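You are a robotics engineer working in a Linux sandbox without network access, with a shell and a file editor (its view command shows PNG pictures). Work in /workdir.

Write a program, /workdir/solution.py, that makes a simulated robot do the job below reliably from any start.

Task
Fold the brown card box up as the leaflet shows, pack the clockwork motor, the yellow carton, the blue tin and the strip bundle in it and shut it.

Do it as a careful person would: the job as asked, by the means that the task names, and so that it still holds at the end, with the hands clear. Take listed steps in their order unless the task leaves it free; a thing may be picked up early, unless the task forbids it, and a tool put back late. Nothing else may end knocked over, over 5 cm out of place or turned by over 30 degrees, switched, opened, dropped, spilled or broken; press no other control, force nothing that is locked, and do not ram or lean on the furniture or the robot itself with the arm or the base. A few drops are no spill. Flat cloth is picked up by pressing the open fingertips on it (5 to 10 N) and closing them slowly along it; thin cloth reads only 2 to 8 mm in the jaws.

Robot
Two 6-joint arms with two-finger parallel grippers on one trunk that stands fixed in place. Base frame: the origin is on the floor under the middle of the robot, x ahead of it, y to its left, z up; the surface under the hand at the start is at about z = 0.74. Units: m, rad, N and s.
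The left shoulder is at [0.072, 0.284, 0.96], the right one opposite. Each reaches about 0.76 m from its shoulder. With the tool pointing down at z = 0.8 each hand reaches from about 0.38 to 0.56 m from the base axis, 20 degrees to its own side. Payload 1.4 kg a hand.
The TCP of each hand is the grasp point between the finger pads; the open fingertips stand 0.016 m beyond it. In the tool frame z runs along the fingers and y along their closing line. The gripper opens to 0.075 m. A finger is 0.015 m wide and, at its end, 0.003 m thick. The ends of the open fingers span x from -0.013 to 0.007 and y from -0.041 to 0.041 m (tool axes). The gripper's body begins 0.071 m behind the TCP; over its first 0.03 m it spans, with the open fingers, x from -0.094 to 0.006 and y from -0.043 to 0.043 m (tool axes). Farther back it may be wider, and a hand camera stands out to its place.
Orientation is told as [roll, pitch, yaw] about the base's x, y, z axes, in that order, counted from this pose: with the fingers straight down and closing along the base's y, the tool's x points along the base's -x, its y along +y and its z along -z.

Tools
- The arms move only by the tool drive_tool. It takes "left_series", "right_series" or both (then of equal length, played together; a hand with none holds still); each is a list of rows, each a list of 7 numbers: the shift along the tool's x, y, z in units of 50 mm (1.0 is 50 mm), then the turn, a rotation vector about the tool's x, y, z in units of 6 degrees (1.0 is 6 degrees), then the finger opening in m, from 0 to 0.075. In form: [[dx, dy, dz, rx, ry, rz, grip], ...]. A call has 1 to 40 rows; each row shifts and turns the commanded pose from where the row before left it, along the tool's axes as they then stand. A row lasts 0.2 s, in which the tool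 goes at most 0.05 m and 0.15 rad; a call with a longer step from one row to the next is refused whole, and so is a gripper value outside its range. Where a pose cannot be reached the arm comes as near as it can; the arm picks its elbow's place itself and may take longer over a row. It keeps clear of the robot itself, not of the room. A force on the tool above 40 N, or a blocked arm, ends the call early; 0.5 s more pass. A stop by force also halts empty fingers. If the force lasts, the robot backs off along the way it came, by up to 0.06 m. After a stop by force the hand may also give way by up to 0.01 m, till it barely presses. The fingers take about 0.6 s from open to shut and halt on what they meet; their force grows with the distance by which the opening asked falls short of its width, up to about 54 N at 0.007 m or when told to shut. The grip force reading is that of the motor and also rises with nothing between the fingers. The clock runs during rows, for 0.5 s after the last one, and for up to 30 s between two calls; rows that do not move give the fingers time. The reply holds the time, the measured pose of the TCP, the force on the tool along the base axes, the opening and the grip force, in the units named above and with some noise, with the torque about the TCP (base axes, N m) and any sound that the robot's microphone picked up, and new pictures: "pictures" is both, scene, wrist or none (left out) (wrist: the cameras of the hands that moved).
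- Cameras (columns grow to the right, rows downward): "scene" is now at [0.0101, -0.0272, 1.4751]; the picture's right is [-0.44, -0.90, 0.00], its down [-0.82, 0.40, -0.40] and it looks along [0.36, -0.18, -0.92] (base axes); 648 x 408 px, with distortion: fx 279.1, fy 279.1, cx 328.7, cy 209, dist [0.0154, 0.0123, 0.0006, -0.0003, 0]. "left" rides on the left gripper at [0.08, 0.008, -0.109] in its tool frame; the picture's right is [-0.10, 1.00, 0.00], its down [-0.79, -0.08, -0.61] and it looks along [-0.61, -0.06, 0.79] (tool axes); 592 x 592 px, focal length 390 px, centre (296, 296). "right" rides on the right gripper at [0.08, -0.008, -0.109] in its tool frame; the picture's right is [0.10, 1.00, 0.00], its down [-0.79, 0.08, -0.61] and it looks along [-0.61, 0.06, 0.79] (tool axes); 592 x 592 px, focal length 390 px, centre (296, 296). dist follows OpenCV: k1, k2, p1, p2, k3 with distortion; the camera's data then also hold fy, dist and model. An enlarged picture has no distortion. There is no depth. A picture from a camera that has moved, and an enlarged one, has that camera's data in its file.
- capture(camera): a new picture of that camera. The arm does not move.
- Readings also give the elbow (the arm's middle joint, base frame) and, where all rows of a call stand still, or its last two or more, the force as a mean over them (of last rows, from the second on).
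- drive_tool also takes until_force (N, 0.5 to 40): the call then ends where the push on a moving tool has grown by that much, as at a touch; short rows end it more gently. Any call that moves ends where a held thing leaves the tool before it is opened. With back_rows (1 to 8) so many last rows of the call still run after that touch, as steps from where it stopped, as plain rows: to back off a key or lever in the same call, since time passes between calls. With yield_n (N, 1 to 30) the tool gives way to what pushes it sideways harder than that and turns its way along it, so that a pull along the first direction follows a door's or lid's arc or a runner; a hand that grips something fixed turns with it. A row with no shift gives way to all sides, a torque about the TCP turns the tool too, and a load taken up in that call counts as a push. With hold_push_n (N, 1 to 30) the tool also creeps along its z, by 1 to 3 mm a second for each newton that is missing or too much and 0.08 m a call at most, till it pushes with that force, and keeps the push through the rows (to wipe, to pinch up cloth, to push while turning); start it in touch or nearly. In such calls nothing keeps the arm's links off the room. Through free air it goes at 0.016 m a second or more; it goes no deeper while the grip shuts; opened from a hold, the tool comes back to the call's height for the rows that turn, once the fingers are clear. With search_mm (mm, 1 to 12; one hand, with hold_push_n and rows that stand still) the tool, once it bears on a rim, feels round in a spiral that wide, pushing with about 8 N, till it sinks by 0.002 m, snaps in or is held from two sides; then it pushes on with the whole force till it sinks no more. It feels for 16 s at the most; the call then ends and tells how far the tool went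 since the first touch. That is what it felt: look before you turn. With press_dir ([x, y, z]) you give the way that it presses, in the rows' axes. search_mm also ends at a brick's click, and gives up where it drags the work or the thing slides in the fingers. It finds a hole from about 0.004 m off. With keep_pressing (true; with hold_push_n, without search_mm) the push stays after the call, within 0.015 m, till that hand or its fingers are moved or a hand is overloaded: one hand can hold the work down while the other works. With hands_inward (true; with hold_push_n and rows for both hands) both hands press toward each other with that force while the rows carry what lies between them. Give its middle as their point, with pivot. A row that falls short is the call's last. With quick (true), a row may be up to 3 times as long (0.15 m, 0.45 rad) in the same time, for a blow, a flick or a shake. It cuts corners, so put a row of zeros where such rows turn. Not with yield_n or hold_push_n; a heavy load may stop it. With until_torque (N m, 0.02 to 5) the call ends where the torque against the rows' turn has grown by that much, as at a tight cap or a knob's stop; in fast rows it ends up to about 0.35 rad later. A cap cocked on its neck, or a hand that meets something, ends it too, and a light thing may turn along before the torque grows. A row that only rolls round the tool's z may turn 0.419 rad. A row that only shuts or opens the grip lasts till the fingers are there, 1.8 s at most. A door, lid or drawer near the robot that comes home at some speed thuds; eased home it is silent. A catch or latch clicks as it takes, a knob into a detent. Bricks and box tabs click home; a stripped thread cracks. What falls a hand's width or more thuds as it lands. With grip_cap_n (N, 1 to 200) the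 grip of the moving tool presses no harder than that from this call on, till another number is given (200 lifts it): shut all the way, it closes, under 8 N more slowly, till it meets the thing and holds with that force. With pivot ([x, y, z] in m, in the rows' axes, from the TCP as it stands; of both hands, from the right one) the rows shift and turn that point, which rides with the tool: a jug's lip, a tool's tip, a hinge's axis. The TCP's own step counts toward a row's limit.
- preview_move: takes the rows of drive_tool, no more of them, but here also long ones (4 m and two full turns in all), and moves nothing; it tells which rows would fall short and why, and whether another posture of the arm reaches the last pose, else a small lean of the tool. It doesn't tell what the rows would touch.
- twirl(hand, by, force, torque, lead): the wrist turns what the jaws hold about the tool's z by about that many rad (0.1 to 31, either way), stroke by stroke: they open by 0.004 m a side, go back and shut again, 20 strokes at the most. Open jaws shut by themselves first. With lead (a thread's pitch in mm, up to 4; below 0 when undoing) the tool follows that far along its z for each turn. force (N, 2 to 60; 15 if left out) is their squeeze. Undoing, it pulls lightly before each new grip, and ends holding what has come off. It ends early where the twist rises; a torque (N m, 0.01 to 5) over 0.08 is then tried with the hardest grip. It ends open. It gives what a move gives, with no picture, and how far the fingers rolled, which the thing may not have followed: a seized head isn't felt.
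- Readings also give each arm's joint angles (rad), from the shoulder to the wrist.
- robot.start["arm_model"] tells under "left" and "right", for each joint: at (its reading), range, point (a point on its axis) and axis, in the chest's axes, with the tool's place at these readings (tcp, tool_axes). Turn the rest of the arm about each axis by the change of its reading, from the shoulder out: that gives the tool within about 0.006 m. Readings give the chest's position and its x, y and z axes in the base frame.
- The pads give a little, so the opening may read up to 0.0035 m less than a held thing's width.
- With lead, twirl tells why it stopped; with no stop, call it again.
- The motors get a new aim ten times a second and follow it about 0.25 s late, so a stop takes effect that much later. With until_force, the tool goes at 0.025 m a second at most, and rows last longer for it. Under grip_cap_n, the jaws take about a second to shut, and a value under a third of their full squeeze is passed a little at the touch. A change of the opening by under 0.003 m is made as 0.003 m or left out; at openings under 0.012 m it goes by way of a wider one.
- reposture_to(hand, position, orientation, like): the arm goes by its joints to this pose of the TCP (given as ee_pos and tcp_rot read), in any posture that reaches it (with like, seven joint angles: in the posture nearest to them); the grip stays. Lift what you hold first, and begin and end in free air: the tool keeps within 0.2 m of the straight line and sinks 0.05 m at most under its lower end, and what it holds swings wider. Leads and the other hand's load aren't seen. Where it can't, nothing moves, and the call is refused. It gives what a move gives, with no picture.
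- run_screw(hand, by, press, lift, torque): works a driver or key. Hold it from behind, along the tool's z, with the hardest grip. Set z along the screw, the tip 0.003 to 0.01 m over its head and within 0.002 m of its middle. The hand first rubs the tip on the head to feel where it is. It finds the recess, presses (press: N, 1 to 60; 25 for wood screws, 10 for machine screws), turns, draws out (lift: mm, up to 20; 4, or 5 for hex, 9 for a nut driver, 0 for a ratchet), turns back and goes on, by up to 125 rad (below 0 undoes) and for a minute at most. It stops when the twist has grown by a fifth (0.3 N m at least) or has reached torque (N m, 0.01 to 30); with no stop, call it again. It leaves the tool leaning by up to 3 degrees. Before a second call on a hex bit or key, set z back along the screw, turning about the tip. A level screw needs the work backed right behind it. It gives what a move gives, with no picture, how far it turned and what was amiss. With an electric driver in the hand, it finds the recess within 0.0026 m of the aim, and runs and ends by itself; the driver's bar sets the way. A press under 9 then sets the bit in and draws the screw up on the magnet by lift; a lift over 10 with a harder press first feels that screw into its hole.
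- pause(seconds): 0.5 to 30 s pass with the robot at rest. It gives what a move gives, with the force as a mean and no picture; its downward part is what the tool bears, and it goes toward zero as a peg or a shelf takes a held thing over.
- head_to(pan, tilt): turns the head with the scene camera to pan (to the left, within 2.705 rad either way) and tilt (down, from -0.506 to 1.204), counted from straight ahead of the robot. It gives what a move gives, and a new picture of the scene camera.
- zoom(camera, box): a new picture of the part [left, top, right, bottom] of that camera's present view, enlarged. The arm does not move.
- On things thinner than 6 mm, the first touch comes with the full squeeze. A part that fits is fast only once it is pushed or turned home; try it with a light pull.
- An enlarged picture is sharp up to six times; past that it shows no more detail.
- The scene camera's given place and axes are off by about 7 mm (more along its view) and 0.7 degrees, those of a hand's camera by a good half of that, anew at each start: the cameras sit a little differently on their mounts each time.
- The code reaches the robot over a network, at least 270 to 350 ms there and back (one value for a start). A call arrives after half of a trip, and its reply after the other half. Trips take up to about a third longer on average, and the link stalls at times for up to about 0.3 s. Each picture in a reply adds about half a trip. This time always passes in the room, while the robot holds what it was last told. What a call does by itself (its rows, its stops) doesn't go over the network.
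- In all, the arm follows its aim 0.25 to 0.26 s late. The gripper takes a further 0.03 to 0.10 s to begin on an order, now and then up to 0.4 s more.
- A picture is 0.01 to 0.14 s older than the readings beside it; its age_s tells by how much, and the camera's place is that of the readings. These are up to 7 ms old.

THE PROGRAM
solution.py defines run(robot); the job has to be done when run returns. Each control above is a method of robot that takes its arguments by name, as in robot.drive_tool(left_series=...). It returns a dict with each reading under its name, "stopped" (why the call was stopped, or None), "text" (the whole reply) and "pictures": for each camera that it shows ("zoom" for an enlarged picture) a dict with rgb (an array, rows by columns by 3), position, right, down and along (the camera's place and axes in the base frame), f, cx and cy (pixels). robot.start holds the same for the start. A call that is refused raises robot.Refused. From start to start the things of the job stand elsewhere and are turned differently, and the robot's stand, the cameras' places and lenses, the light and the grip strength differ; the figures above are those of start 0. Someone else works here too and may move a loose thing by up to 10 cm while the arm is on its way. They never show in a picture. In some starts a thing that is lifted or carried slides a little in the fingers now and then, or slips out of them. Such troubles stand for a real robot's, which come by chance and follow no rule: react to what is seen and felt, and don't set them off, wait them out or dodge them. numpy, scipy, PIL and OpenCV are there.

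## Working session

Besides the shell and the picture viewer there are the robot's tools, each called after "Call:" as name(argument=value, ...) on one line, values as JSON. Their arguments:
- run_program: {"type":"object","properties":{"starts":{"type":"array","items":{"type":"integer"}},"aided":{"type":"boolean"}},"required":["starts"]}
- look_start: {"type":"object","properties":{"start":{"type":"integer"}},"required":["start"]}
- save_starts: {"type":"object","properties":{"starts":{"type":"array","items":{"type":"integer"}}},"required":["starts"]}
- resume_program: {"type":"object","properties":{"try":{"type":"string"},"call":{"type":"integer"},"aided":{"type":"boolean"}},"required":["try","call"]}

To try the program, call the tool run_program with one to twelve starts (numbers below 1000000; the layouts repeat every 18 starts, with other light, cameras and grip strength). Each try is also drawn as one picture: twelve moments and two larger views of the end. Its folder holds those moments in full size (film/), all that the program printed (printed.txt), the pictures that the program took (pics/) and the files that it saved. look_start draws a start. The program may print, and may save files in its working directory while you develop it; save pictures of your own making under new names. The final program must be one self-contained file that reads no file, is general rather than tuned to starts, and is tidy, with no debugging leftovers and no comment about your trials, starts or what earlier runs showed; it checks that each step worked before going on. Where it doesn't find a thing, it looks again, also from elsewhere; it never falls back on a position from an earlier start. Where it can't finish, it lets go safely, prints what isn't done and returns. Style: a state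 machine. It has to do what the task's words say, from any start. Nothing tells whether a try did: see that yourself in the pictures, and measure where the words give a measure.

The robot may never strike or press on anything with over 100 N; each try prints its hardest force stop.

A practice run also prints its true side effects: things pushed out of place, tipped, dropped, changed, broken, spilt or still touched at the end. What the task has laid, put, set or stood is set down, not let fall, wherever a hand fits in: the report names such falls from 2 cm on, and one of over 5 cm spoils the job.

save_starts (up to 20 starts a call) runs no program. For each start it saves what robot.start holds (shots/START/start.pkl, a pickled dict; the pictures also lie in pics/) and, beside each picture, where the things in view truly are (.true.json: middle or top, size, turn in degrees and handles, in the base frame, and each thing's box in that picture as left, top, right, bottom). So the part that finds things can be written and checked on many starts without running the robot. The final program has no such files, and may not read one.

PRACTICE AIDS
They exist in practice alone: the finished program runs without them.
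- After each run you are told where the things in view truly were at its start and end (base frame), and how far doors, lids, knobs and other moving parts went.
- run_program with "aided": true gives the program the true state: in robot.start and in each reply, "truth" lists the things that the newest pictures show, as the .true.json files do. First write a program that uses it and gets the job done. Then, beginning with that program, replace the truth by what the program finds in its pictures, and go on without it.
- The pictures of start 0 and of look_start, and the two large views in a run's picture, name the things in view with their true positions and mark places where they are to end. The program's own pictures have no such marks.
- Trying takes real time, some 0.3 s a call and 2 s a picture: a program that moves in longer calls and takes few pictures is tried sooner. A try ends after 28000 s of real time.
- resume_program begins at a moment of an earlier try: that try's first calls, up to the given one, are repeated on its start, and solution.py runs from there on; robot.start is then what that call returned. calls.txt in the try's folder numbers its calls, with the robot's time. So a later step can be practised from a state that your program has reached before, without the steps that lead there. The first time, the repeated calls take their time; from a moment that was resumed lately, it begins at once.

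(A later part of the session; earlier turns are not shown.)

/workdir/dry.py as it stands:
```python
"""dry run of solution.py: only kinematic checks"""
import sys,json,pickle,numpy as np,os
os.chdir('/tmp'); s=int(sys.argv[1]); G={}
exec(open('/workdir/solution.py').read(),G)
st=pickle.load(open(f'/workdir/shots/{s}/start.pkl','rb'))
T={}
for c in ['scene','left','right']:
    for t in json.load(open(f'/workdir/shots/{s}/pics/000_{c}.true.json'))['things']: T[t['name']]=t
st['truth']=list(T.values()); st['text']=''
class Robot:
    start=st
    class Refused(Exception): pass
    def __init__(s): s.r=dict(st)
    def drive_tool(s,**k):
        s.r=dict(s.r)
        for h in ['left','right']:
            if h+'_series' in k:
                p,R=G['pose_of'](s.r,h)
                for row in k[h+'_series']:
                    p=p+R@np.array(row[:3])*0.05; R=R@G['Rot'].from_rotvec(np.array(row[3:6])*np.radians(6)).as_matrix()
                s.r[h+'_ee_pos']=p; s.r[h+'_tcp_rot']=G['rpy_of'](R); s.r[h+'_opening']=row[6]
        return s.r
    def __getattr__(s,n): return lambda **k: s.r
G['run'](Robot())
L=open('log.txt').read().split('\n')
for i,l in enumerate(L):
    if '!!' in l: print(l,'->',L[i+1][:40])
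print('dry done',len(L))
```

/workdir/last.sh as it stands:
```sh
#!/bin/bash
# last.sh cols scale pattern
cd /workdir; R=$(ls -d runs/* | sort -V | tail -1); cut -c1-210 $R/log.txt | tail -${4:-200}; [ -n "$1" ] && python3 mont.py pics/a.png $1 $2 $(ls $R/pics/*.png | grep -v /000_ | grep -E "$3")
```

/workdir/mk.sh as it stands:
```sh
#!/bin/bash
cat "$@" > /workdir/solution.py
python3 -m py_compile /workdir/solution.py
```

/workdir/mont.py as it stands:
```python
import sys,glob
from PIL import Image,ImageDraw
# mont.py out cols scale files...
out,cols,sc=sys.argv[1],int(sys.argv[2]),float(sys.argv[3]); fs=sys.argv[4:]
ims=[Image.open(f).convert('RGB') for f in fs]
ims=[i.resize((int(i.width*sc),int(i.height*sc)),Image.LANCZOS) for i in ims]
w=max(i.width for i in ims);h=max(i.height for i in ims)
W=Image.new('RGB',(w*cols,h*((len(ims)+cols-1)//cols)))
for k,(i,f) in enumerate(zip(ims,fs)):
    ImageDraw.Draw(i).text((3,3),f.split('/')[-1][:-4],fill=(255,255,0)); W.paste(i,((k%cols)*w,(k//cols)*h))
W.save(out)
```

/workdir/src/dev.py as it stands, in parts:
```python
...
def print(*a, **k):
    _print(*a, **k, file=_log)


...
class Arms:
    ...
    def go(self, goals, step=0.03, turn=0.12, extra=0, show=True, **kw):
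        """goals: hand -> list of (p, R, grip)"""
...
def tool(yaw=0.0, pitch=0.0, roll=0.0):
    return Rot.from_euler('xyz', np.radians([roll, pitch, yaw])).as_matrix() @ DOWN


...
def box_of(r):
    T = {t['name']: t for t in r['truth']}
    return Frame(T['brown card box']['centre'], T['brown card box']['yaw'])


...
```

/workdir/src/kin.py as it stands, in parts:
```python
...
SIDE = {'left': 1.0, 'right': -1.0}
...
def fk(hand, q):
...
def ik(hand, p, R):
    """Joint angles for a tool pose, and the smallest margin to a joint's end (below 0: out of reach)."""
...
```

Call:
run_program(starts=[5,12,8])

```text
start 5: the program ran to its end; ended at 85 s after 45 calls; force stops 0; side effects: none; picture: runs/015_start5/film.png
truly, at the start (base frame, m): brown card box middle [0.406, -0.016, 0.741], turned -170.0 degrees; brown card box inside top [0.406, -0.018, 0.743], turned -170.0 degrees; yellow carton middle [0.293, 0.322, 0.751], turned 83.0 degrees; blue tin middle [0.36, 0.245, 0.751], turned 101.0 degrees; strip bundle middle [0.418, -0.434, 0.748], turned 124.0 degrees; brown card box right back ear middle [0.307, -0.143, 0.741], turned to 0.0 degrees (shut 90.0, open 0.0); brown card box right front ear middle [0.27, 0.069, 0.741], turned to -0.0 degrees (shut 90.0, open 0.0); brown card box right lid wing middle [0.336, -0.248, 0.741], turned to 0.0 degrees (shut 90.0, open 0.0); brown card box right side middle [0.288, -0.037, 0.741], turned to 0.0 degrees (shut 90.0, open 0.0); brown card box back wall middle [0.425, -0.124, 0.741], turned to -0.0 degrees (shut 90.0, open 0.0); brown card box wall top middle [0.382, 0.122, 0.741], turned to -0.0 degrees (shut 90.0, open 0.0); brown card box inner wall middle [0.377, 0.152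, 0.741], turned to -0.0 degrees (shut 90.0, open 0.0); brown card box front wall middle [0.387, 0.091, 0.741], turned to -0.0 degrees (shut 90.0, open 0.0); brown card box lid middle [0.442, -0.226, 0.741], turned to 0.0 degrees (shut 90.0, open 0.0); brown card box lid flap middle [0.459, -0.324, 0.741], turned to 0.0 degrees (shut 90.0, open 0.0); brown card box left back ear middle [0.542, -0.102, 0.741], turned to 0.0 degrees (shut 90.0, open 0.0)
truly, at the end (base frame, m): brown card box middle [0.406, -0.016, 0.741], turned -170.0 degrees; clockwork motor middle [0.646, -0.328, 0.751], turned 173.0 degrees; brown card box inside top [0.406, -0.018, 0.743], turned -170.0 degrees; yellow carton middle [0.293, 0.322, 0.751], turned 83.0 degrees; blue tin middle [0.36, 0.245, 0.751], turned 101.0 degrees; strip bundle middle [0.418, -0.434, 0.748], turned 124.0 degrees; brown card box lid middle [0.442, -0.226, 0.741], turned to 0.0 degrees (shut 90.0, open 0.0); brown card box lid flap middle [0.459, -0.324, 0.741], turned to 0.0 degrees (shut 90.0, open 0.0); brown card box right lid wing middle [0.336, -0.248, 0.741], turned to 0.0 degrees (shut 90.0, open 0.0); brown card box inner wall middle [0.377, 0.152, 0.741], turned to -0.0 degrees (shut 90.0, open 0.0); brown card box wall top middle [0.382, 0.122, 0.741], turned to -0.0 degrees (shut 90.0, open 0.0); brown card box right front ear middle [0.27, 0.069, 0.741], turned to -0.0 degrees (shut 90.0, open 0.0); brown card box front wall middle [0.387, 0.091, 0.741], turned to -0.0 degrees (shut 90.0, open 0.0); brown card box back wall middle [0.425, -0.124, 0.741], turned to -0.0 degrees (shut 90.0, open 0.0); brown card box left lid wing middle [0.549, -0.211, 0.741], turned to 0.0 degrees (shut 90.0,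 open 0.0); brown card box right back ear middle [0.307, -0.143, 0.741], turned to 0.0 degrees (shut 90.0, open 0.0)
truly, parts that move: brown card box right back ear turns from 90 (shut) to 0 (open) degrees: 0 at the start, 0 to 0 on the way, 0 at the end; brown card box right front ear turns from 90 (shut) to 0 (open) degrees: -0 at the start, -0 to -0 on the way, -0 at the end; brown card box right lid wing turns from 90 (shut) to 0 (open) degrees: 0 at the start, 0 to 0 on the way, 0 at the end; brown card box right side turns from 90 (shut) to 0 (open) degrees: 0 at the start, 0 to 0 on the way, 0 at the end; brown card box back wall turns from 90 (shut) to 0 (open) degrees: -0 at the start, -0 to -0 on the way, -0 at the end; brown card box wall top turns from 90 (shut) to 0 (open) degrees: -0 at the start, -0 to -0 on the way, -0 at the end; brown card box inner wall turns from 90 (shut) to 0 (open) degrees: -0 at the start, -0 to -0 on the way, -0 at the end; brown card box front wall turns from 90 (shut) to 0 (open) degrees: -0 at the start, -0 to -0 on the way, -0 at the end

start 12: the program ran to its end; ended at 84 s after 45 calls; force stops 0; side effects: none; picture: runs/015_start12/film.png
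truly, at the start (base frame, m): brown card box middle [0.423, -0.047, 0.741], turned -169.0 degrees; clockwork motor middle [0.651, -0.41, 0.751], turned -14.0 degrees; brown card box inside top [0.424, -0.048, 0.743], turned -169.0 degrees; yellow carton middle [0.348, 0.287, 0.751], turned 140.0 degrees; blue tin middle [0.572, 0.221, 0.751], turned 120.0 degrees; strip bundle middle [0.583, -0.527, 0.748], turned -20.0 degrees; brown card box right lid wing middle [0.36, -0.281, 0.741], turned to 0.0 degrees (shut 90.0, open 0.0); brown card box right back ear middle [0.328, -0.176, 0.741], turned to 0.0 degrees (shut 90.0, open 0.0); brown card box back wall middle [0.445, -0.154, 0.741], turned to -0.0 degrees (shut 90.0, open 0.0); brown card box lid middle [0.466, -0.256, 0.741], turned to 0.0 degrees (shut 90.0, open 0.0); brown card box right front ear middle [0.285, 0.035, 0.741], turned to -0.0 degrees (shut 90.0, open 0.0); brown card box right side middle [0.306, -0.071, 0.741], turned to 0.0 degrees (shut 90.0, open 0.0); brown card box lid flap middle [0.485, -0.353, 0.741], turned to 0.0 degrees (shut 90.0, open 0.0); brown card box inner wall middle [0.389, 0.12, 0.741], turned to -0.0 degrees (shut 90.0, open 0.0); brown card box wall top middle [0.395, 0.091, 0.741], turned to -0.0 degrees (shut 90.0, open 0.0); brown card box left lid wing middle [0.572, -0.238, 0.741], turned to 0.0 degrees (shut 90.0, open 0.0)
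truly, at the end (base frame, m): brown card box middle [0.423, -0.047, 0.741], turned -169.0 degrees; clockwork motor middle [0.651, -0.41, 0.751], turned -14.0 degrees; brown card box inside top [0.424, -0.048, 0.743], turned -169.0 degrees; yellow carton middle [0.348, 0.287, 0.751], turned 140.0 degrees; blue tin middle [0.572, 0.221, 0.751], turned 120.0 degrees; strip bundle middle [0.583, -0.527, 0.748], turned -20.0 degrees; brown card box right lid wing middle [0.36, -0.281, 0.741], turned to 0.0 degrees (shut 90.0, open 0.0); brown card box lid middle [0.466, -0.256, 0.741], turned to 0.0 degrees (shut 90.0, open 0.0); brown card box lid flap middle [0.485, -0.353, 0.741], turned to 0.0 degrees (shut 90.0, open 0.0); brown card box inner wall middle [0.389, 0.12, 0.741], turned to -0.0 degrees (shut 90.0, open 0.0); brown card box back wall middle [0.445, -0.154, 0.741], turned to -0.0 degrees (shut 90.0, open 0.0); brown card box right back ear middle [0.328, -0.176, 0.741], turned to 0.0 degrees (shut 90.0, open 0.0); brown card box wall top middle [0.395, 0.091, 0.741], turned to -0.0 degrees (shut 90.0, open 0.0); brown card box right front ear middle [0.285, 0.035, 0.741], turned to -0.0 degrees (shut 90.0, open 0.0); brown card box left lid wing middle [0.572, -0.238, 0.741], turned to 0.0 degrees (shut 90.0, open 0.0); brown card box front wall middle [0.401, 0.06, 0.741], turned to -0.0 degrees (shut 90.0, open 0.0)
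truly, parts that move: brown card box right lid wing turns from 90 (shut) to 0 (open) degrees: 0 at the start, 0 to 0 on the way, 0 at the end; brown card box right back ear turns from 90 (shut) to 0 (open) degrees: 0 at the start, 0 to 0 on the way, 0 at the end; brown card box back wall turns from 90 (shut) to 0 (open) degrees: -0 at the start, -0 to -0 on the way, -0 at the end; brown card box lid turns from 90 (shut) to 0 (open) degrees: 0 at the start, 0 to 0 on the way, 0 at the end; brown card box right front ear turns from 90 (shut) to 0 (open) degrees: -0 at the start, -0 to -0 on the way, -0 at the end; brown card box right side turns from 90 (shut) to 0 (open) degrees: 0 at the start, 0 to 0 on the way, 0 at the end; brown card box lid flap turns from 90 (shut) to 0 (open) degrees: 0 at the start, 0 to 0 on the way, 0 at the end; brown card box inner wall turns from 90 (shut) to 0 (open) degrees: -0 at the start, -0 to -0 on the way, -0 at the end

start 8: the program ran to its end; ended at 84 s after 45 calls; force stops 0; side effects: none; picture: runs/015_start8/film.png
truly, at the start (base frame, m): brown card box middle [0.35, -0.035, 0.741], turned -172.0 degrees; clockwork motor middle [0.425, -0.527, 0.751], turned 76.0 degrees; brown card box inside top [0.35, -0.037, 0.743], turned -172.0 degrees; yellow carton middle [0.348, 0.237, 0.751], turned -16.0 degrees; blue tin middle [0.436, 0.315, 0.751], turned 154.0 degrees; strip bundle middle [0.287, -0.477, 0.748], turned 47.0 degrees; brown card box right front ear middle [0.217, 0.055, 0.741], turned to -0.0 degrees (shut 90.0, open 0.0); brown card box front wall middle [0.335, 0.073, 0.741], turned to -0.0 degrees (shut 90.0, open 0.0); brown card box wall top middle [0.33, 0.104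, 0.741], turned to -0.0 degrees (shut 90.0, open 0.0); brown card box inner wall middle [0.326, 0.134, 0.741], turned to -0.0 degrees (shut 90.0, open 0.0); brown card box right side middle [0.231, -0.052, 0.741], turned to 0.0 degrees (shut 90.0, open 0.0); brown card box right lid wing middle [0.272, -0.265, 0.741], turned to 0.0 degrees (shut 90.0, open 0.0); brown card box lid middle [0.379, -0.247, 0.741], turned to 0.0 degrees (shut 90.0, open 0.0); brown card box back wall middle [0.364, -0.144, 0.741], turned to -0.0 degrees (shut 90.0, open 0.0); brown card box right back ear middle [0.246, -0.158, 0.741], turned to 0.0 degrees (shut 90.0, open 0.0); brown card box left front ear middle [0.453, 0.088, 0.741], turned to -0.0 degrees (shut 90.0, open 0.0)
truly, at the end (base frame, m): brown card box middle [0.35, -0.035, 0.741], turned -172.0 degrees; clockwork motor middle [0.425, -0.527, 0.751], turned 76.0 degrees; brown card box inside top [0.35, -0.037, 0.743], turned -172.0 degrees; yellow carton middle [0.348, 0.237, 0.751], turned -16.0 degrees; blue tin middle [0.436, 0.315, 0.751], turned 154.0 degrees; strip bundle middle [0.287, -0.477, 0.748], turned 47.0 degrees; brown card box lid middle [0.379, -0.247, 0.741], turned to 0.0 degrees (shut 90.0, open 0.0); brown card box inner wall middle [0.326, 0.134, 0.741], turned to -0.0 degrees (shut 90.0, open 0.0); brown card box lid flap middle [0.392, -0.345, 0.741], turned to 0.0 degrees (shut 90.0, open 0.0); brown card box left lid wing middle [0.486, -0.235, 0.741], turned to 0.0 degrees (shut 90.0, open 0.0); brown card box wall top middle [0.33, 0.104, 0.741], turned to -0.0 degrees (shut 90.0, open 0.0); brown card box front wall middle [0.335, 0.073, 0.741], turned to -0.0 degrees (shut 90.0,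 open 0.0); brown card box back wall middle [0.364, -0.144, 0.741], turned to -0.0 degrees (shut 90.0, open 0.0); brown card box right lid wing middle [0.272, -0.265, 0.741], turned to 0.0 degrees (shut 90.0, open 0.0); brown card box right front ear middle [0.217, 0.055, 0.741], turned to -0.0 degrees (shut 90.0, open 0.0); brown card box left back ear middle [0.482, -0.126, 0.741], turned to 0.0 degrees (shut 90.0, open 0.0)
truly, parts that move: brown card box right front ear turns from 90 (shut) to 0 (open) degrees: -0 at the start, -0 to -0 on the way, -0 at the end; brown card box front wall turns from 90 (shut) to 0 (open) degrees: -0 at the start, -0 to -0 on the way, -0 at the end; brown card box wall top turns from 90 (shut) to 0 (open) degrees: -0 at the start, -0 to -0 on the way, -0 at the end; brown card box inner wall turns from 90 (shut) to 0 (open) degrees: -0 at the start, -0 to -0 on the way, -0 at the end; brown card box right side turns from 90 (shut) to 0 (open) degrees: 0 at the start, 0 to 0 on the way, 0 at the end; brown card box right lid wing turns from 90 (shut) to 0 (open) degrees: 0 at the start, 0 to 0 on the way, 0 at the end; brown card box lid turns from 90 (shut) to 0 (open) degrees: 0 at the start, 0 to 0 on the way, 0 at the end; brown card box back wall turns from 90 (shut) to 0 (open) degrees: -0 at the start, -0 to -0 on the way, -0 at the end
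```

```bash
cd /workdir && ls runs && ./last.sh
```

```text
002_start3
003_start8
004_start8
005_start8
006_start8
007_start8
008_start5
009_start5
010_start5
011_start5
012_start5
013_start7
014_start7
015_start12
015_start5
015_start8
t: 84.0
left_ee_pos: [0.2887, 0.1861, 0.8612]
left_tcp_rot: [-0.361, -0.138, -0.129]
left_ft_force: [0.6, 1.1, -0.3]
left_mean force: [0.0, -0.01, -0.13]
left_wrist_torque: [0.0, 0.02, 0.02]
left_opening: 0.03
left_grasp_force: 0.1
left_joint angles: [0.222, 0.059, 0.0, 2.29, 0.621, 1.223, 0.098]
left_elbow: [0.095, 0.2918, 1.2242]
right_ee_pos: [0.41, -0.2723, 0.8633]
right_tcp_rot: [0.319, 0.005, 0.283]
right_ft_force: [-1.1, 0.1, -0.4]
right_mean force: [-0.78, 0.19, -0.01]
right_wrist_torque: [-0.03, -0.04, 0.03]
right_opening: 0.03
right_grasp_force: 0.1
right_joint angles: [-0.024, 0.63, 0.0, 1.497, 1.119, 1.267, -0.323]
right_elbow: [0.236, -0.3041, 1.173]
left joints allow a turn about the tool's z of: [2.269, -2.094]
right joints allow a turn about the tool's z of: [2.443, -1.745]
chest position: [-0.0001, -0.0002, 0.96]
chest axes: [[1.0, 0.0, 0.0], [0.0, 1.0, 0.0], [0.0, 0.0, 1.0]]
head pan, tilt: [-0.166, 1.026]
```

```bash
cd /workdir && cat > t.py <<'E'
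import json,sys,numpy as np
exec(open('src/kin.py').read())
np.set_printoptions(precision=3,suppress=True,linewidth=200)
def jac(h,q):
    p,R,_=fk(h,q); J=np.zeros((6,6))
    for j in range(6):
        d=np.zeros(6); d[j]=1e-5
        p1,R1,_=fk(h,q+d); J[:3,j]=(p1-p)/1e-5; J[3:,j]=Rot.from_matrix(R1@R.T).as_rotvec()/1e-5
    return J
for run in ['015_start5','015_start12','015_start8']:
    D=[json.loads(l) for l in open(f'runs/{run}/raw.jsonl')]
    for h in SIDE:
        qc=np.array([ik(h,np.array(d[h][0]),np.array(d[h][1]))[0] for d in D]); qm=np.array([np.delete(d[h][2],2) for d in D])
        tau=np.array([jac(h,q).T@np.r_[d[h][3],d[h][4]] for q,d in zip(qm,D)])
        e=qm-qc; dq=np.diff(qm,axis=0,prepend=qm[:1])
        print(run,h)
        for j in range(6):
            ok=np.abs(dq[:,j])>0.03
            X=np.c_[np.ones(ok.sum()),np.sign(dq[ok,j])]
            c,res,_,_=np.linalg.lstsq(X,e[ok,j],rcond=None)
            k=np.polyfit(e[:,j],tau[:,j],1)
            print('  j',j,'bias %.4f fric %.4f rms %.4f'%(*c,np.std(e[ok,j]-X@c)),' kp %.1f off %.2f rms %.2f'%(*k,np.std(tau[:,j]-np.polyval(k,e[:,j]))))
E
python3 t.py
```

```text
015_start5 left
  j 0 bias -0.0013 fric -0.0020 rms 0.0021  kp 8.4 off -0.02 rms 0.19
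  j 1 bias -0.0014 fric -0.0055 rms 0.0040  kp -17.2 off 0.00 rms 0.27
  j 2 bias 0.0033 fric -0.0025 rms 0.0063  kp 28.8 off -0.01 rms 0.60
  j 3 bias -0.0011 fric -0.0006 rms 0.0042  kp 0.1 off 0.06 rms 0.44
  j 4 bias -0.0008 fric -0.0024 rms 0.0021  kp -1.2 off 0.01 rms 0.09
  j 5 bias -0.0019 fric -0.0023 rms 0.0035  kp 2.0 off 0.01 rms 0.06
015_start5 right
  j 0 bias 0.0019 fric -0.0025 rms 0.0025  kp 7.0 off -0.00 rms 0.20
  j 1 bias -0.0011 fric -0.0045 rms 0.0050  kp -19.8 off 0.02 rms 0.30
  j 2 bias -0.0007 fric -0.0037 rms 0.0059  kp 28.9 off 0.13 rms 0.71
  j 3 bias 0.0020 fric -0.0018 rms 0.0048  kp -0.1 off 0.10 rms 0.52
  j 4 bias 0.0028 fric -0.0032 rms 0.0023  kp -0.8 off 0.01 rms 0.09
  j 5 bias 0.0012 fric -0.0026 rms 0.0030  kp 4.6 off -0.01 rms 0.06
015_start12 left
  j 0 bias -0.0019 fric -0.0022 rms 0.0019  kp 17.0 off -0.00 rms 0.25
  j 1 bias -0.0024 fric -0.0047 rms 0.0043  kp -20.5 off -0.08 rms 0.28
  j 2 bias 0.0026 fric -0.0032 rms 0.0063  kp 47.7 off -0.27 rms 0.63
  j 3 bias -0.0016 fric -0.0018 rms 0.0045  kp -14.0 off -0.10 rms 0.49
  j 4 bias -0.0014 fric -0.0037 rms 0.0029  kp -1.6 off 0.01 rms 0.12
  j 5 bias -0.0023 fric -0.0024 rms 0.0027  kp 1.9 off 0.01 rms 0.07
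015_start12 right
  j 0 bias 0.0020 fric -0.0011 rms 0.0024  kp -0.5 off 0.05 rms 0.21
  j 1 bias -0.0024 fric -0.0039 rms 0.0039  kp -24.0 off -0.02 rms 0.30
  j 2 bias 0.0021 fric -0.0021 rms 0.0045  kp 48.2 off 0.04 rms 0.70
  j 3 bias -0.0013 fric -0.0022 rms 0.0034  kp -23.6 off 0.08 rms 0.51
  j 4 bias 0.0005 fric -0.0030 rms 0.0027  kp 1.3 off -0.02 rms 0.08
  j 5 bias 0.0015 fric -0.0030 rms 0.0025  kp 5.2 off 0.01 rms 0.06
015_start8 left
  j 0 bias -0.0029 fric -0.0022 rms 0.0021  kp 27.7 off 0.11 rms 0.25
  j 1 bias -0.0029 fric -0.0059 rms 0.0038  kp -5.9 off 0.04 rms 0.27
  j 2 bias 0.0054 fric -0.0023 rms 0.0054  kp 31.5 off -0.00 rms 0.62
  j 3 bias -0.0024 fric -0.0020 rms 0.0038  kp -14.3 off 0.06 rms 0.45
  j 4 bias -0.0027 fric -0.0031 rms 0.0026  kp -2.2 off 0.00 rms 0.10
  j 5 bias -0.0018 fric -0.0035 rms 0.0029  kp 7.3 off 0.01 rms 0.06
015_start8 right
  j 0 bias 0.0008 fric -0.0020 rms 0.0021  kp 30.3 off 0.03 rms 0.19
  j 1 bias -0.0010 fric -0.0052 rms 0.0043  kp -10.5 off 0.06 rms 0.28
  j 2 bias 0.0006 fric -0.0044 rms 0.0053  kp 65.2 off 0.14 rms 0.60
  j 3 bias -0.0004 fric -0.0022 rms 0.0047  kp -36.1 off 0.15 rms 0.51
  j 4 bias 0.0018 fric -0.0029 rms 0.0027  kp -0.3 off -0.01 rms 0.10
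  j 5 bias 0.0022 fric -0.0025 rms 0.0022  kp 4.9 off -0.01 rms 0.06
```

```bash
cd /workdir && cat > t.py <<'E'
import json,sys,numpy as np
exec(open('src/kin.py').read())
np.set_printoptions(precision=1,suppress=True,linewidth=200)
def jac(h,q):
    p,R,_=fk(h,q); J=np.zeros((6,6))
    for j in range(6):
        d=np.zeros(6); d[j]=1e-5
        p1,R1,_=fk(h,q+d); J[:3,j]=(p1-p)/1e-5; J[3:,j]=Rot.from_matrix(R1@R.T).as_rotvec()/1e-5
    return J
D=[json.loads(l) for l in open(f'runs/015_start5/raw.jsonl')]
h='left'; q0=None
for d in D[:22]:
    qc=ik(h,np.array(d[h][0]),np.array(d[h][1]))[0]; qm=np.delete(d[h][2],2); p,R,_=fk(h,qm)
    if q0 is None: q0=qm
    print((p-d[h][0])*1000,np.degrees(Rot.from_matrix(R@np.array(d[h][1]).T).as_rotvec()),'eq',(qm-qc)*1000,'dq',(100*(qm-q0)).round(0),'F',np.array(d[h][3])); q0=qm
print()
np.set_printoptions(precision=2,suppress=True,linewidth=200)
D=[json.loads(l) for l in open(f'runs/014_start7/raw.jsonl')]
for h in SIDE:
  for d in (D[:12] if h=='right' else D[12:30:2]):
    qc=ik(h,np.array(d[h][0]),np.array(d[h][1]))[0]; qm=np.delete(d[h][2],2); p,R,_=fk(h,qm)
    print(h[0],'eq',((qm-qc)*1000).round(0),'tau',jac(h,qm).T@np.r_[d[h][3],d[h][4]],'F',np.array(d[h][3]))
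E
python3 t.py
```

```text
[-1.2 -0.4 -0.4] [0.4 0.2 0.3] eq [ 4.6 -1.6  2.8  1.8  9.3  7.6] dq [0. 0. 0. 0. 0. 0.] F [-2.9 -1.2  0.4]
[-0.7 -0.3 -1.9] [-0.2  0.2  0.1] eq [-0.8  5.1  2.1 -3.  -3.1  1.1] dq [ 2. -1.  5. -3.  2. -1.] F [0.9 0.  0. ]
[-0.7  2.5  0.5] [0.3 0.  0.4] eq [-4.2 -7.2  6.2  1.4  6.3  2.5] dq [ 22.  14. -28.  18. -46.  -6.] F [-0.7 -0.3 -1.5]
[-0.2  1.1  0. ] [ 0.3 -0.1  0.1] eq [-1.  -2.9  2.   0.8  5.1 -0.5] dq [ 1.  0.  6. -6. -1.  1.] F [0.3 0.  0. ]
[-0.5  0.7 -2.2] [-0.1  0.3  0. ] eq [-3.1  4.9  4.2 -3.7 -3.3 -2.3] dq [ 17. -13.   1.  28.  30.  32.] F [ 0.8 -0.8  0.2]
[ 0.7  0.2 -1.2] [ 0.2  0.4 -0.2] eq [-0.6 11.1 -8.7  5.9  0.5 -4.4] dq [-5. -5.  5. -2. -9.  2.] F [1.3 0.  0.7]
[-1.1 -1.   1.6] [0.  0.1 0.2] eq [ 2.6 -3.1 -0.8  5.7  0.3  5.7] dq [ -15.   42.  -60.   24.   37. -152.] F [-2.2  0.   0.4]
[-0.3 -0.1  0.6] [ 0.1 -0.  -0.1] eq [ 1.3 -2.6  2.3 -0.1  2.3 -0.9] dq [-3.  1. -3.  0. -0.  3.] F [-1.9 -0.5 -0.1]
[-0.3 -0.1  0.6] [ 0.1 -0.  -0.1] eq [ 1.3 -2.6  2.3 -0.1  2.3 -0.9] dq [0. 0. 0. 0. 0. 0.] F [-0.7  0.3  1.3]
[-1.6  1.3 -2.1] [-0.   0.7  0. ] eq [-3.1  5.2  0.4  5.7 -2.6 -2.5] dq [ 8. -1. -2. -3. -7. 23.] F [-1.3  0.7  0. ]
[-0.3 -0.3  1.6] [-0.1 -0.1  0.3] eq [ 0.  -2.9 -1.8  3.1 -0.7  5.1] dq [ -2.   5. -11.   6.  -5.  -7.] F [-2.3  0.4 -1.7]
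[-0.2  0.9 -1.6] [0.2 0.3 0.2] eq [-2.4  6.3 -0.4  0.3  0.3  0.3] dq [ 22. -45.  87. -40. -26.  19.] F [1.7 0.1 0.5]
[ 1.  -1.6  1.8] [-0.  -0.4  0.1] eq [ 4.5 -5.2 -2.8 -0.8  2.   5.8] dq [-2.  1.  1. -0. -2. -1.] F [0.5 0.8 0.7]
[-1.  -0.6 -1.2] [-0.2  0.2 -0.3] eq [ 0.3  3.7  2.2 -1.1 -3.4 -4.7] dq [-54. -14.  18. -16.   1.  86.] F [-0.7  0.3 -1.4]
[-0.6  0.6 -0.5] [-0.   0.2 -0.1] eq [-2.6  2.3 -0.3  2.5 -0.9 -3.7] dq [ 4. -9.  7. -8. -2. 10.] F [1.5 0.8 0.2]
[-0.6  0.5  0.4] [-0.2  0.1  0.2] eq [-2.8 -1.9  0.6  2.3 -3.5  1.5] dq [  35.   41.  -61.   40.   52. -101.] F [-1.   0.7 -0.9]
[-0.6  1.1  1.3] [-0.2  0.  -0. ] eq [-3.6 -5.8  3.1  1.4 -3.1 -4.6] dq [  2.  13. -12.  12.   8.  -5.] F [-2.7  0.6  0.3]
[-0.1  0.7  1.4] [-0.3 -0.1 -0. ] eq [-3.6 -6.8  3.1 -0.6 -5.1 -4.6] dq [ 0. -0.  0. -0. -0.  0.] F [-0.4 -0.4  0.6]
[-2.5  2.4 -2.2] [ 0.3  0.1 -0.1] eq [-1.1 -6.9 19.7 -8.7  2.9 -2.7] dq [ 23. -15.   3.  -7. -24. -13.] F [ 1.6 -0.4  0.2]
[-1.5  0.9  1.3] [-0.1 -0.2 -0.1] eq [  0.2 -12.3  13.5  -5.7   0.4  -1.8] dq [ 3.  8. -9.  4.  0.  0.] F [-3.2  1.3  0. ]
[-0.1 -0.5  1.3] [ 0.3 -0.1  0.1] eq [ 3.2 -4.4  0.2 -0.   5.4  6.7] dq [-29.  13.  -1.   3. -48.  -6.] F [1.5 0.  0.3]
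[0.  0.2 3.4] [-0.2  0.   0.2] eq [-2.4 -5.5 -4.6  9.6 -4.4  0.5] dq [ 1.  0.  2. -2.  4. -4.] F [ 0.1 -0.2 -0.9]

l eq [  7.  30.  15.  72. -46.  23.] tau [ 0.12  1.27  1.47  0.69 -0.17  0.13] F [-1.8  1.8 -2.1]
l eq [  3.  39.  20.  88. -35.  19.] tau [ 0.1   2.3   2.29  1.07 -0.27  0.2 ] F [-2.2  2.3 -4.7]
l eq [ -1.  28.  32.  88. -24.  21.] tau [ 0.26  1.88  2.1   1.04 -0.26  0.19] F [-2.6  2.  -3.3]
l eq [  5.  31.  26. 104. -15.  23.] tau [ 0.53  1.87  1.97  0.99 -0.38  0.18] F [-2.8  1.3 -3.5]
l eq [  1.  11.   1.   2. -21.   1.] tau [ 0.34  0.35 -0.01 -0.04 -0.24  0.06] F [-0.3 -0.9 -1.5]
l eq [  5.  13.   7.  24. -27.  10.] tau [ 0.4   1.21  0.72  0.31 -0.4   0.19] F [-0.9 -0.6 -3.5]
l eq [  8.  18.  10.  54. -37.  17.] tau [ 0.04  1.11  1.13  0.51 -0.15  0.12] F [-1.   1.1 -2.4]
l eq [ 16.  27.  20.  75. -43.  24.] tau [ 0.67  1.69  1.82  0.85 -0.47  0.21] F [-3.   1.1 -3.4]
l eq [ 13.  17.  36.  92. -51.  26.] tau [ 1.12  1.05  1.89  0.92 -0.47  0.28] F [-5.2  1.6 -0.9]
r eq [ -1. -13.  18.  -9.  -1.   0.] tau [ 0.38 -0.4  -0.11  0.14 -0.2   0.1 ] F [-0.6  0.6  1.1]
r eq [ -6. -58.   4.  50. -33.   7.] tau [-0.3  -3.13 -0.19  1.48 -0.66  0.18] F [-4.9 -4.   9.5]
r eq [-18. -51. -37. -17. -59.   9.] tau [-1.59 -4.57 -2.48 -0.21 -0.45  0.13] F [ 2.  -2.6  9.7]
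r eq [-21. -65. -54. -83. -59.   7.] tau [-1.5  -5.04 -3.45 -0.91 -0.46  0.09] F [ 4.4 -0.8  9.4]
r eq [ -22.  -83.  -60. -106.  -70.   12.] tau [-1.24 -5.78 -3.84 -0.91 -0.69  0.11] F [ 4.4 -0.2 11.1]
r eq [-18. -86. -62. -93. -77.  14.] tau [-0.82 -5.91 -3.94 -0.85 -0.88  0.23] F [ 4.6  1.1 11.4]
r eq [-25. -83. -28.  96. -93.  31.] tau [-1.69 -6.06 -2.01  1.06 -1.08  0.35] F [-1.3 -5.4 15.9]
r eq [-25. -83. -28.  96. -95.  31.] tau [-1.63 -5.88 -2.07  0.93 -1.06  0.36] F [-0.8 -4.9 15.2]
r eq [-25. -83. -28.  95. -95.  31.] tau [-1.52 -5.76 -1.79  1.1  -1.11  0.33] F [-1.8 -5.3 15.3]
r eq [-25. -83. -29.  79. -98.  31.] tau [-1.72 -5.45 -1.97  0.78 -0.95  0.35] F [-0.6 -4.8 13.9]
r eq [ -24.  -83.  -29.   67. -100.   31.] tau [-1.97 -6.19 -2.71  0.43 -1.01  0.32] F [ 1.  -4.5 14.8]
r eq [ -24.  -83.  -29.   67. -100.   31.] tau [-1.21 -6.13 -2.36  0.73 -1.21  0.39] F [-0.7 -3.7 15.3]
```

```bash
cd /workdir
cat > e1.py <<'E'

import pickle
def run(robot):
    A = Arms(robot)
    B = A.B = box_of(robot.start)
    out = []
    park = {'left': ([0.25, 0.33, 0.95], tool(0), 0.075), 'right': ([0.25, -0.33, 0.95], tool(0), 0.075)}
    A.go({h: [park[h]] for h in SIDE}, show=False)
    def keep(r):
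        out.append({k: v for k, v in r.items() if k != 'text'})
    keep(robot.capture(camera='scene'))
    c = B.p(0, 60, 0)
    keep(robot.head_to(pan=float(np.arctan2(c[1], c[0])), tilt=1.1))
    rng = np.random.default_rng(2)
    for h, s in SIDE.items():
        for i in range(12):
            while True:
                R = tool(rng.uniform(-90, 30) * s, rng.uniform(-25, 15), -s * rng.uniform(-10, 40))
                d = R @ np.array([-0.61, 0, 0.79])
                tgt = B.p(rng.uniform(-40, 40), rng.uniform(-60, 60) + (60 if s < 0 else -20), 0)
                p = tgt - d * rng.uniform(0.2, 0.36) - R @ np.array([0.08, 0, -0.109])
                if ik(h, p, R)[1] > 0.12 and p[2] > 0.78 and p[0] > 0.27 and (p - 0.2 * R[:, 2])[0] > 0.22: break
            keep(A.go({h: [(p, R, [0.075, 0.0, 0.03][i % 3])]}, step=0.045, show=False, extra=1, pictures='wrist'))
        A.go({h: [park[h]]}, show=False)
    pickle.dump(out, open('obs.pkl', 'wb'))
E
./mk.sh src/kin.py src/dev.py e1.py && sed -i 's/^    def __getattr__/    def __getattr__/' dry.py && python3 dry.py 5; python3 dry.py 12; python3 dry.py 8
```

```text
dry done 1
dry done 1
dry done 1
```

Call:
run_program(starts=[5,12,8], aided=true)

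```text
start 5: the program ran to its end; ended at 78 s after 29 calls; force stops 0; side effects: none; picture: runs/016_start5/film.png
truly, at the start (base frame, m): brown card box middle [0.406, -0.016, 0.741], turned -170.0 degrees; brown card box inside top [0.406, -0.018, 0.743], turned -170.0 degrees; yellow carton middle [0.293, 0.322, 0.751], turned 83.0 degrees; blue tin middle [0.36, 0.245, 0.751], turned 101.0 degrees; strip bundle middle [0.418, -0.434, 0.748], turned 124.0 degrees; brown card box right back ear middle [0.307, -0.143, 0.741], turned to 0.0 degrees (shut 90.0, open 0.0); brown card box right front ear middle [0.27, 0.069, 0.741], turned to -0.0 degrees (shut 90.0, open 0.0); brown card box right lid wing middle [0.336, -0.248, 0.741], turned to 0.0 degrees (shut 90.0, open 0.0); brown card box right side middle [0.288, -0.037, 0.741], turned to 0.0 degrees (shut 90.0, open 0.0); brown card box back wall middle [0.425, -0.124, 0.741], turned to -0.0 degrees (shut 90.0, open 0.0); brown card box wall top middle [0.382, 0.122, 0.741], turned to -0.0 degrees (shut 90.0, open 0.0); brown card box inner wall middle [0.377, 0.152, 0.741], turned to -0.0 degrees (shut 90.0, open 0.0); brown card box front wall middle [0.387, 0.091, 0.741], turned to -0.0 degrees (shut 90.0, open 0.0); brown card box lid middle [0.442, -0.226, 0.741], turned to 0.0 degrees (shut 90.0, open 0.0); brown card box lid flap middle [0.459, -0.324, 0.741], turned to 0.0 degrees (shut 90.0, open 0.0); brown card box left back ear middle [0.542, -0.102, 0.741], turned to 0.0 degrees (shut 90.0, open 0.0)
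truly, at the end (base frame, m): brown card box middle [0.406, -0.016, 0.741], turned -170.0 degrees; clockwork motor middle [0.646, -0.328, 0.751], turned 173.0 degrees; brown card box inside top [0.406, -0.018, 0.743], turned -170.0 degrees; yellow carton middle [0.293, 0.322, 0.751], turned 83.0 degrees; blue tin middle [0.36, 0.245, 0.751], turned 101.0 degrees; strip bundle middle [0.418, -0.434, 0.748], turned 124.0 degrees; brown card box right lid wing middle [0.336, -0.248, 0.741], turned to 0.0 degrees (shut 90.0, open 0.0); brown card box right back ear middle [0.307, -0.143, 0.741], turned to 0.0 degrees (shut 90.0, open 0.0); brown card box lid flap middle [0.459, -0.324, 0.741], turned to 0.0 degrees (shut 90.0, open 0.0); brown card box lid middle [0.442, -0.226, 0.741], turned to 0.0 degrees (shut 90.0, open 0.0); brown card box inner wall middle [0.377, 0.152, 0.741], turned to -0.0 degrees (shut 90.0, open 0.0); brown card box wall top middle [0.382, 0.122, 0.741], turned to -0.0 degrees (shut 90.0, open 0.0); brown card box right front ear middle [0.27, 0.069, 0.741], turned to -0.0 degrees (shut 90.0, open 0.0); brown card box back wall middle [0.425, -0.124, 0.741], turned to -0.0 degrees (shut 90.0, open 0.0); brown card box front wall middle [0.387, 0.091, 0.741], turned to -0.0 degrees (shut 90.0, open 0.0); brown card box right side middle [0.288, -0.037, 0.741], turned to 0.0 degrees (shut 90.0, open 0.0)
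truly, parts that move: brown card box right back ear turns from 90 (shut) to 0 (open) degrees: 0 at the start, 0 to 0 on the way, 0 at the end; brown card box right front ear turns from 90 (shut) to 0 (open) degrees: -0 at the start, -0 to -0 on the way, -0 at the end; brown card box right lid wing turns from 90 (shut) to 0 (open) degrees: 0 at the start, 0 to 0 on the way, 0 at the end; brown card box right side turns from 90 (shut) to 0 (open) degrees: 0 at the start, 0 to 0 on the way, 0 at the end; brown card box back wall turns from 90 (shut) to 0 (open) degrees: -0 at the start, -0 to -0 on the way, -0 at the end; brown card box wall top turns from 90 (shut) to 0 (open) degrees: -0 at the start, -0 to -0 on the way, -0 at the end; brown card box inner wall turns from 90 (shut) to 0 (open) degrees: -0 at the start, -0 to -0 on the way, -0 at the end; brown card box front wall turns from 90 (shut) to 0 (open) degrees: -0 at the start, -0 to -0 on the way, -0 at the end

start 12: the program ran to its end; ended at 83 s after 29 calls; force stops 0; side effects: none; picture: runs/016_start12/film.png
truly, at the start (base frame, m): brown card box middle [0.423, -0.047, 0.741], turned -169.0 degrees; clockwork motor middle [0.651, -0.41, 0.751], turned -14.0 degrees; brown card box inside top [0.424, -0.048, 0.743], turned -169.0 degrees; yellow carton middle [0.348, 0.287, 0.751], turned 140.0 degrees; blue tin middle [0.572, 0.221, 0.751], turned 120.0 degrees; strip bundle middle [0.583, -0.527, 0.748], turned -20.0 degrees; brown card box right lid wing middle [0.36, -0.281, 0.741], turned to 0.0 degrees (shut 90.0, open 0.0); brown card box right back ear middle [0.328, -0.176, 0.741], turned to 0.0 degrees (shut 90.0, open 0.0); brown card box back wall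 middle [0.445, -0.154, 0.741], turned to -0.0 degrees (shut 90.0, open 0.0); brown card box lid middle [0.466, -0.256, 0.741], turned to 0.0 degrees (shut 90.0, open 0.0); brown card box right front ear middle [0.285, 0.035, 0.741], turned to -0.0 degrees (shut 90.0, open 0.0); brown card box right side middle [0.306, -0.071, 0.741], turned to 0.0 degrees (shut 90.0, open 0.0); brown card box lid flap middle [0.485, -0.353, 0.741], turned to 0.0 degrees (shut 90.0, open 0.0); brown card box inner wall middle [0.389, 0.12, 0.741], turned to -0.0 degrees (shut 90.0, open 0.0); brown card box wall top middle [0.395, 0.091, 0.741], turned to -0.0 degrees (shut 90.0, open 0.0); brown card box left lid wing middle [0.572, -0.238, 0.741], turned to 0.0 degrees (shut 90.0, open 0.0)
truly, at the end (base frame, m): brown card box middle [0.423, -0.047, 0.741], turned -169.0 degrees; clockwork motor middle [0.651, -0.41, 0.751], turned -14.0 degrees; brown card box inside top [0.424, -0.048, 0.743], turned -169.0 degrees; yellow carton middle [0.348, 0.287, 0.751], turned 140.0 degrees; blue tin middle [0.572, 0.221, 0.751], turned 120.0 degrees; strip bundle middle [0.583, -0.527, 0.748], turned -20.0 degrees; brown card box right lid wing middle [0.36, -0.281, 0.741], turned to 0.0 degrees (shut 90.0, open 0.0); brown card box right back ear middle [0.328, -0.176, 0.741], turned to 0.0 degrees (shut 90.0, open 0.0); brown card box lid middle [0.466, -0.256, 0.741], turned to 0.0 degrees (shut 90.0, open 0.0); brown card box lid flap middle [0.485, -0.353, 0.741], turned to 0.0 degrees (shut 90.0, open 0.0); brown card box inner wall middle [0.389, 0.12, 0.741], turned to -0.0 degrees (shut 90.0, open 0.0); brown card box back wall middle [0.445, -0.154, 0.741], turned to -0.0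 degrees (shut 90.0, open 0.0); brown card box right side middle [0.306, -0.071, 0.741], turned to 0.0 degrees (shut 90.0, open 0.0); brown card box wall top middle [0.395, 0.091, 0.741], turned to -0.0 degrees (shut 90.0, open 0.0); brown card box right front ear middle [0.285, 0.035, 0.741], turned to -0.0 degrees (shut 90.0, open 0.0); brown card box front wall middle [0.401, 0.06, 0.741], turned to -0.0 degrees (shut 90.0, open 0.0)
truly, parts that move: brown card box right lid wing turns from 90 (shut) to 0 (open) degrees: 0 at the start, 0 to 0 on the way, 0 at the end; brown card box right back ear turns from 90 (shut) to 0 (open) degrees: 0 at the start, 0 to 0 on the way, 0 at the end; brown card box back wall turns from 90 (shut) to 0 (open) degrees: -0 at the start, -0 to -0 on the way, -0 at the end; brown card box lid turns from 90 (shut) to 0 (open) degrees: 0 at the start, 0 to 0 on the way, 0 at the end; brown card box right front ear turns from 90 (shut) to 0 (open) degrees: -0 at the start, -0 to -0 on the way, -0 at the end; brown card box right side turns from 90 (shut) to 0 (open) degrees: 0 at the start, 0 to 0 on the way, 0 at the end; brown card box lid flap turns from 90 (shut) to 0 (open) degrees: 0 at the start, 0 to 0 on the way, 0 at the end; brown card box inner wall turns from 90 (shut) to 0 (open) degrees: -0 at the start, -0 to -0 on the way, -0 at the end

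start 8: the program ran to its end; ended at 81 s after 29 calls; force stops 0; side effects: none; picture: runs/016_start8/film.png
truly, at the start (base frame, m): brown card box middle [0.35, -0.035, 0.741], turned -172.0 degrees; clockwork motor middle [0.425, -0.527, 0.751], turned 76.0 degrees; brown card box inside top [0.35, -0.037, 0.743], turned -172.0 degrees; yellow carton middle [0.348, 0.237, 0.751], turned -16.0 degrees; blue tin middle [0.436, 0.315, 0.751], turned 154.0 degrees; strip bundle middle [0.287, -0.477, 0.748], turned 47.0 degrees; brown card box right front ear middle [0.217, 0.055, 0.741], turned to -0.0 degrees (shut 90.0, open 0.0); brown card box front wall middle [0.335, 0.073, 0.741], turned to -0.0 degrees (shut 90.0, open 0.0); brown card box wall top middle [0.33, 0.104, 0.741], turned to -0.0 degrees (shut 90.0, open 0.0); brown card box inner wall middle [0.326, 0.134, 0.741], turned to -0.0 degrees (shut 90.0, open 0.0); brown card box right side middle [0.231, -0.052, 0.741], turned to 0.0 degrees (shut 90.0, open 0.0); brown card box right lid wing middle [0.272, -0.265, 0.741], turned to 0.0 degrees (shut 90.0, open 0.0); brown card box lid middle [0.379, -0.247, 0.741], turned to 0.0 degrees (shut 90.0, open 0.0); brown card box back wall middle [0.364, -0.144, 0.741], turned to -0.0 degrees (shut 90.0, open 0.0); brown card box right back ear middle [0.246, -0.158, 0.741], turned to 0.0 degrees (shut 90.0, open 0.0); brown card box left front ear middle [0.453, 0.088, 0.741], turned to -0.0 degrees (shut 90.0, open 0.0)
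truly, at the end (base frame, m): brown card box middle [0.35, -0.035, 0.741], turned -172.0 degrees; clockwork motor middle [0.425, -0.527, 0.751], turned 76.0 degrees; brown card box inside top [0.35, -0.037, 0.743], turned -172.0 degrees; yellow carton middle [0.348, 0.237, 0.751], turned -16.0 degrees; blue tin middle [0.436, 0.315, 0.751], turned 154.0 degrees; strip bundle middle [0.287, -0.477, 0.748], turned 47.0 degrees; brown card box right lid wing middle [0.272, -0.265, 0.741], turned to 0.0 degrees (shut 90.0, open 0.0); brown card box lid flap middle [0.392, -0.345, 0.741], turned to 0.0 degrees (shut 90.0, open 0.0); brown card box lid middle [0.379, -0.247, 0.741], turned to 0.0 degrees (shut 90.0, open 0.0); brown card box right back ear middle [0.246, -0.158, 0.741], turned to 0.0 degrees (shut 90.0, open 0.0); brown card box inner wall middle [0.326, 0.134, 0.741], turned to -0.0 degrees (shut 90.0, open 0.0); brown card box back wall middle [0.364, -0.144, 0.741], turned to -0.0 degrees (shut 90.0, open 0.0); brown card box wall top middle [0.33, 0.104, 0.741], turned to -0.0 degrees (shut 90.0, open 0.0); brown card box left lid wing middle [0.486, -0.235, 0.741], turned to 0.0 degrees (shut 90.0, open 0.0); brown card box front wall middle [0.335, 0.073, 0.741], turned to -0.0 degrees (shut 90.0, open 0.0); brown card box right front ear middle [0.217, 0.055, 0.741], turned to -0.0 degrees (shut 90.0, open 0.0)
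truly, parts that move: brown card box right front ear turns from 90 (shut) to 0 (open) degrees: -0 at the start, -0 to -0 on the way, -0 at the end; brown card box front wall turns from 90 (shut) to 0 (open) degrees: -0 at the start, -0 to -0 on the way, -0 at the end; brown card box wall top turns from 90 (shut) to 0 (open) degrees: -0 at the start, -0 to -0 on the way, -0 at the end; brown card box inner wall turns from 90 (shut) to 0 (open) degrees: -0 at the start, -0 to -0 on the way, -0 at the end; brown card box right side turns from 90 (shut) to 0 (open) degrees: 0 at the start, 0 to 0 on the way, 0 at the end; brown card box right lid wing turns from 90 (shut) to 0 (open) degrees: 0 at the start, 0 to 0 on the way, 0 at the end; brown card box lid turns from 90 (shut) to 0 (open) degrees: 0 at the start, 0 to 0 on the way, 0 at the end; brown card box back wall turns from 90 (shut) to 0 (open) degrees: -0 at the start, -0 to -0 on the way, -0 at the end
```

```bash
cd /workdir && ls runs/016_start5 runs/016_start5/pics | grep -v json | tr '\n' ' '; cat runs/016_start*/log.txt; python3 mont.py pics/a.png 4 0.62 $(ls runs/016_start5/pics/*left.png | tail -12)
```

```text
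runs/016_start5: calls.txt film film.png log.txt obs.pkl pics printed.txt solution.py  runs/016_start5/pics: 000_left.png 000_right.png 000_scene.png 002_scene.png 003_scene.png 004_left.png 005_left.png 007_left.png 008_left.png 009_left.png 011_left.png 012_left.png 013_left.png 015_left.png 016_left.png 017_left.png 019_left.png 022_right.png 023_right.png 025_right.png 026_right.png 028_right.png 029_right.png 031_right.png 032_right.png 033_right.png 035_right.png 036_right.png 038_right.png 
```

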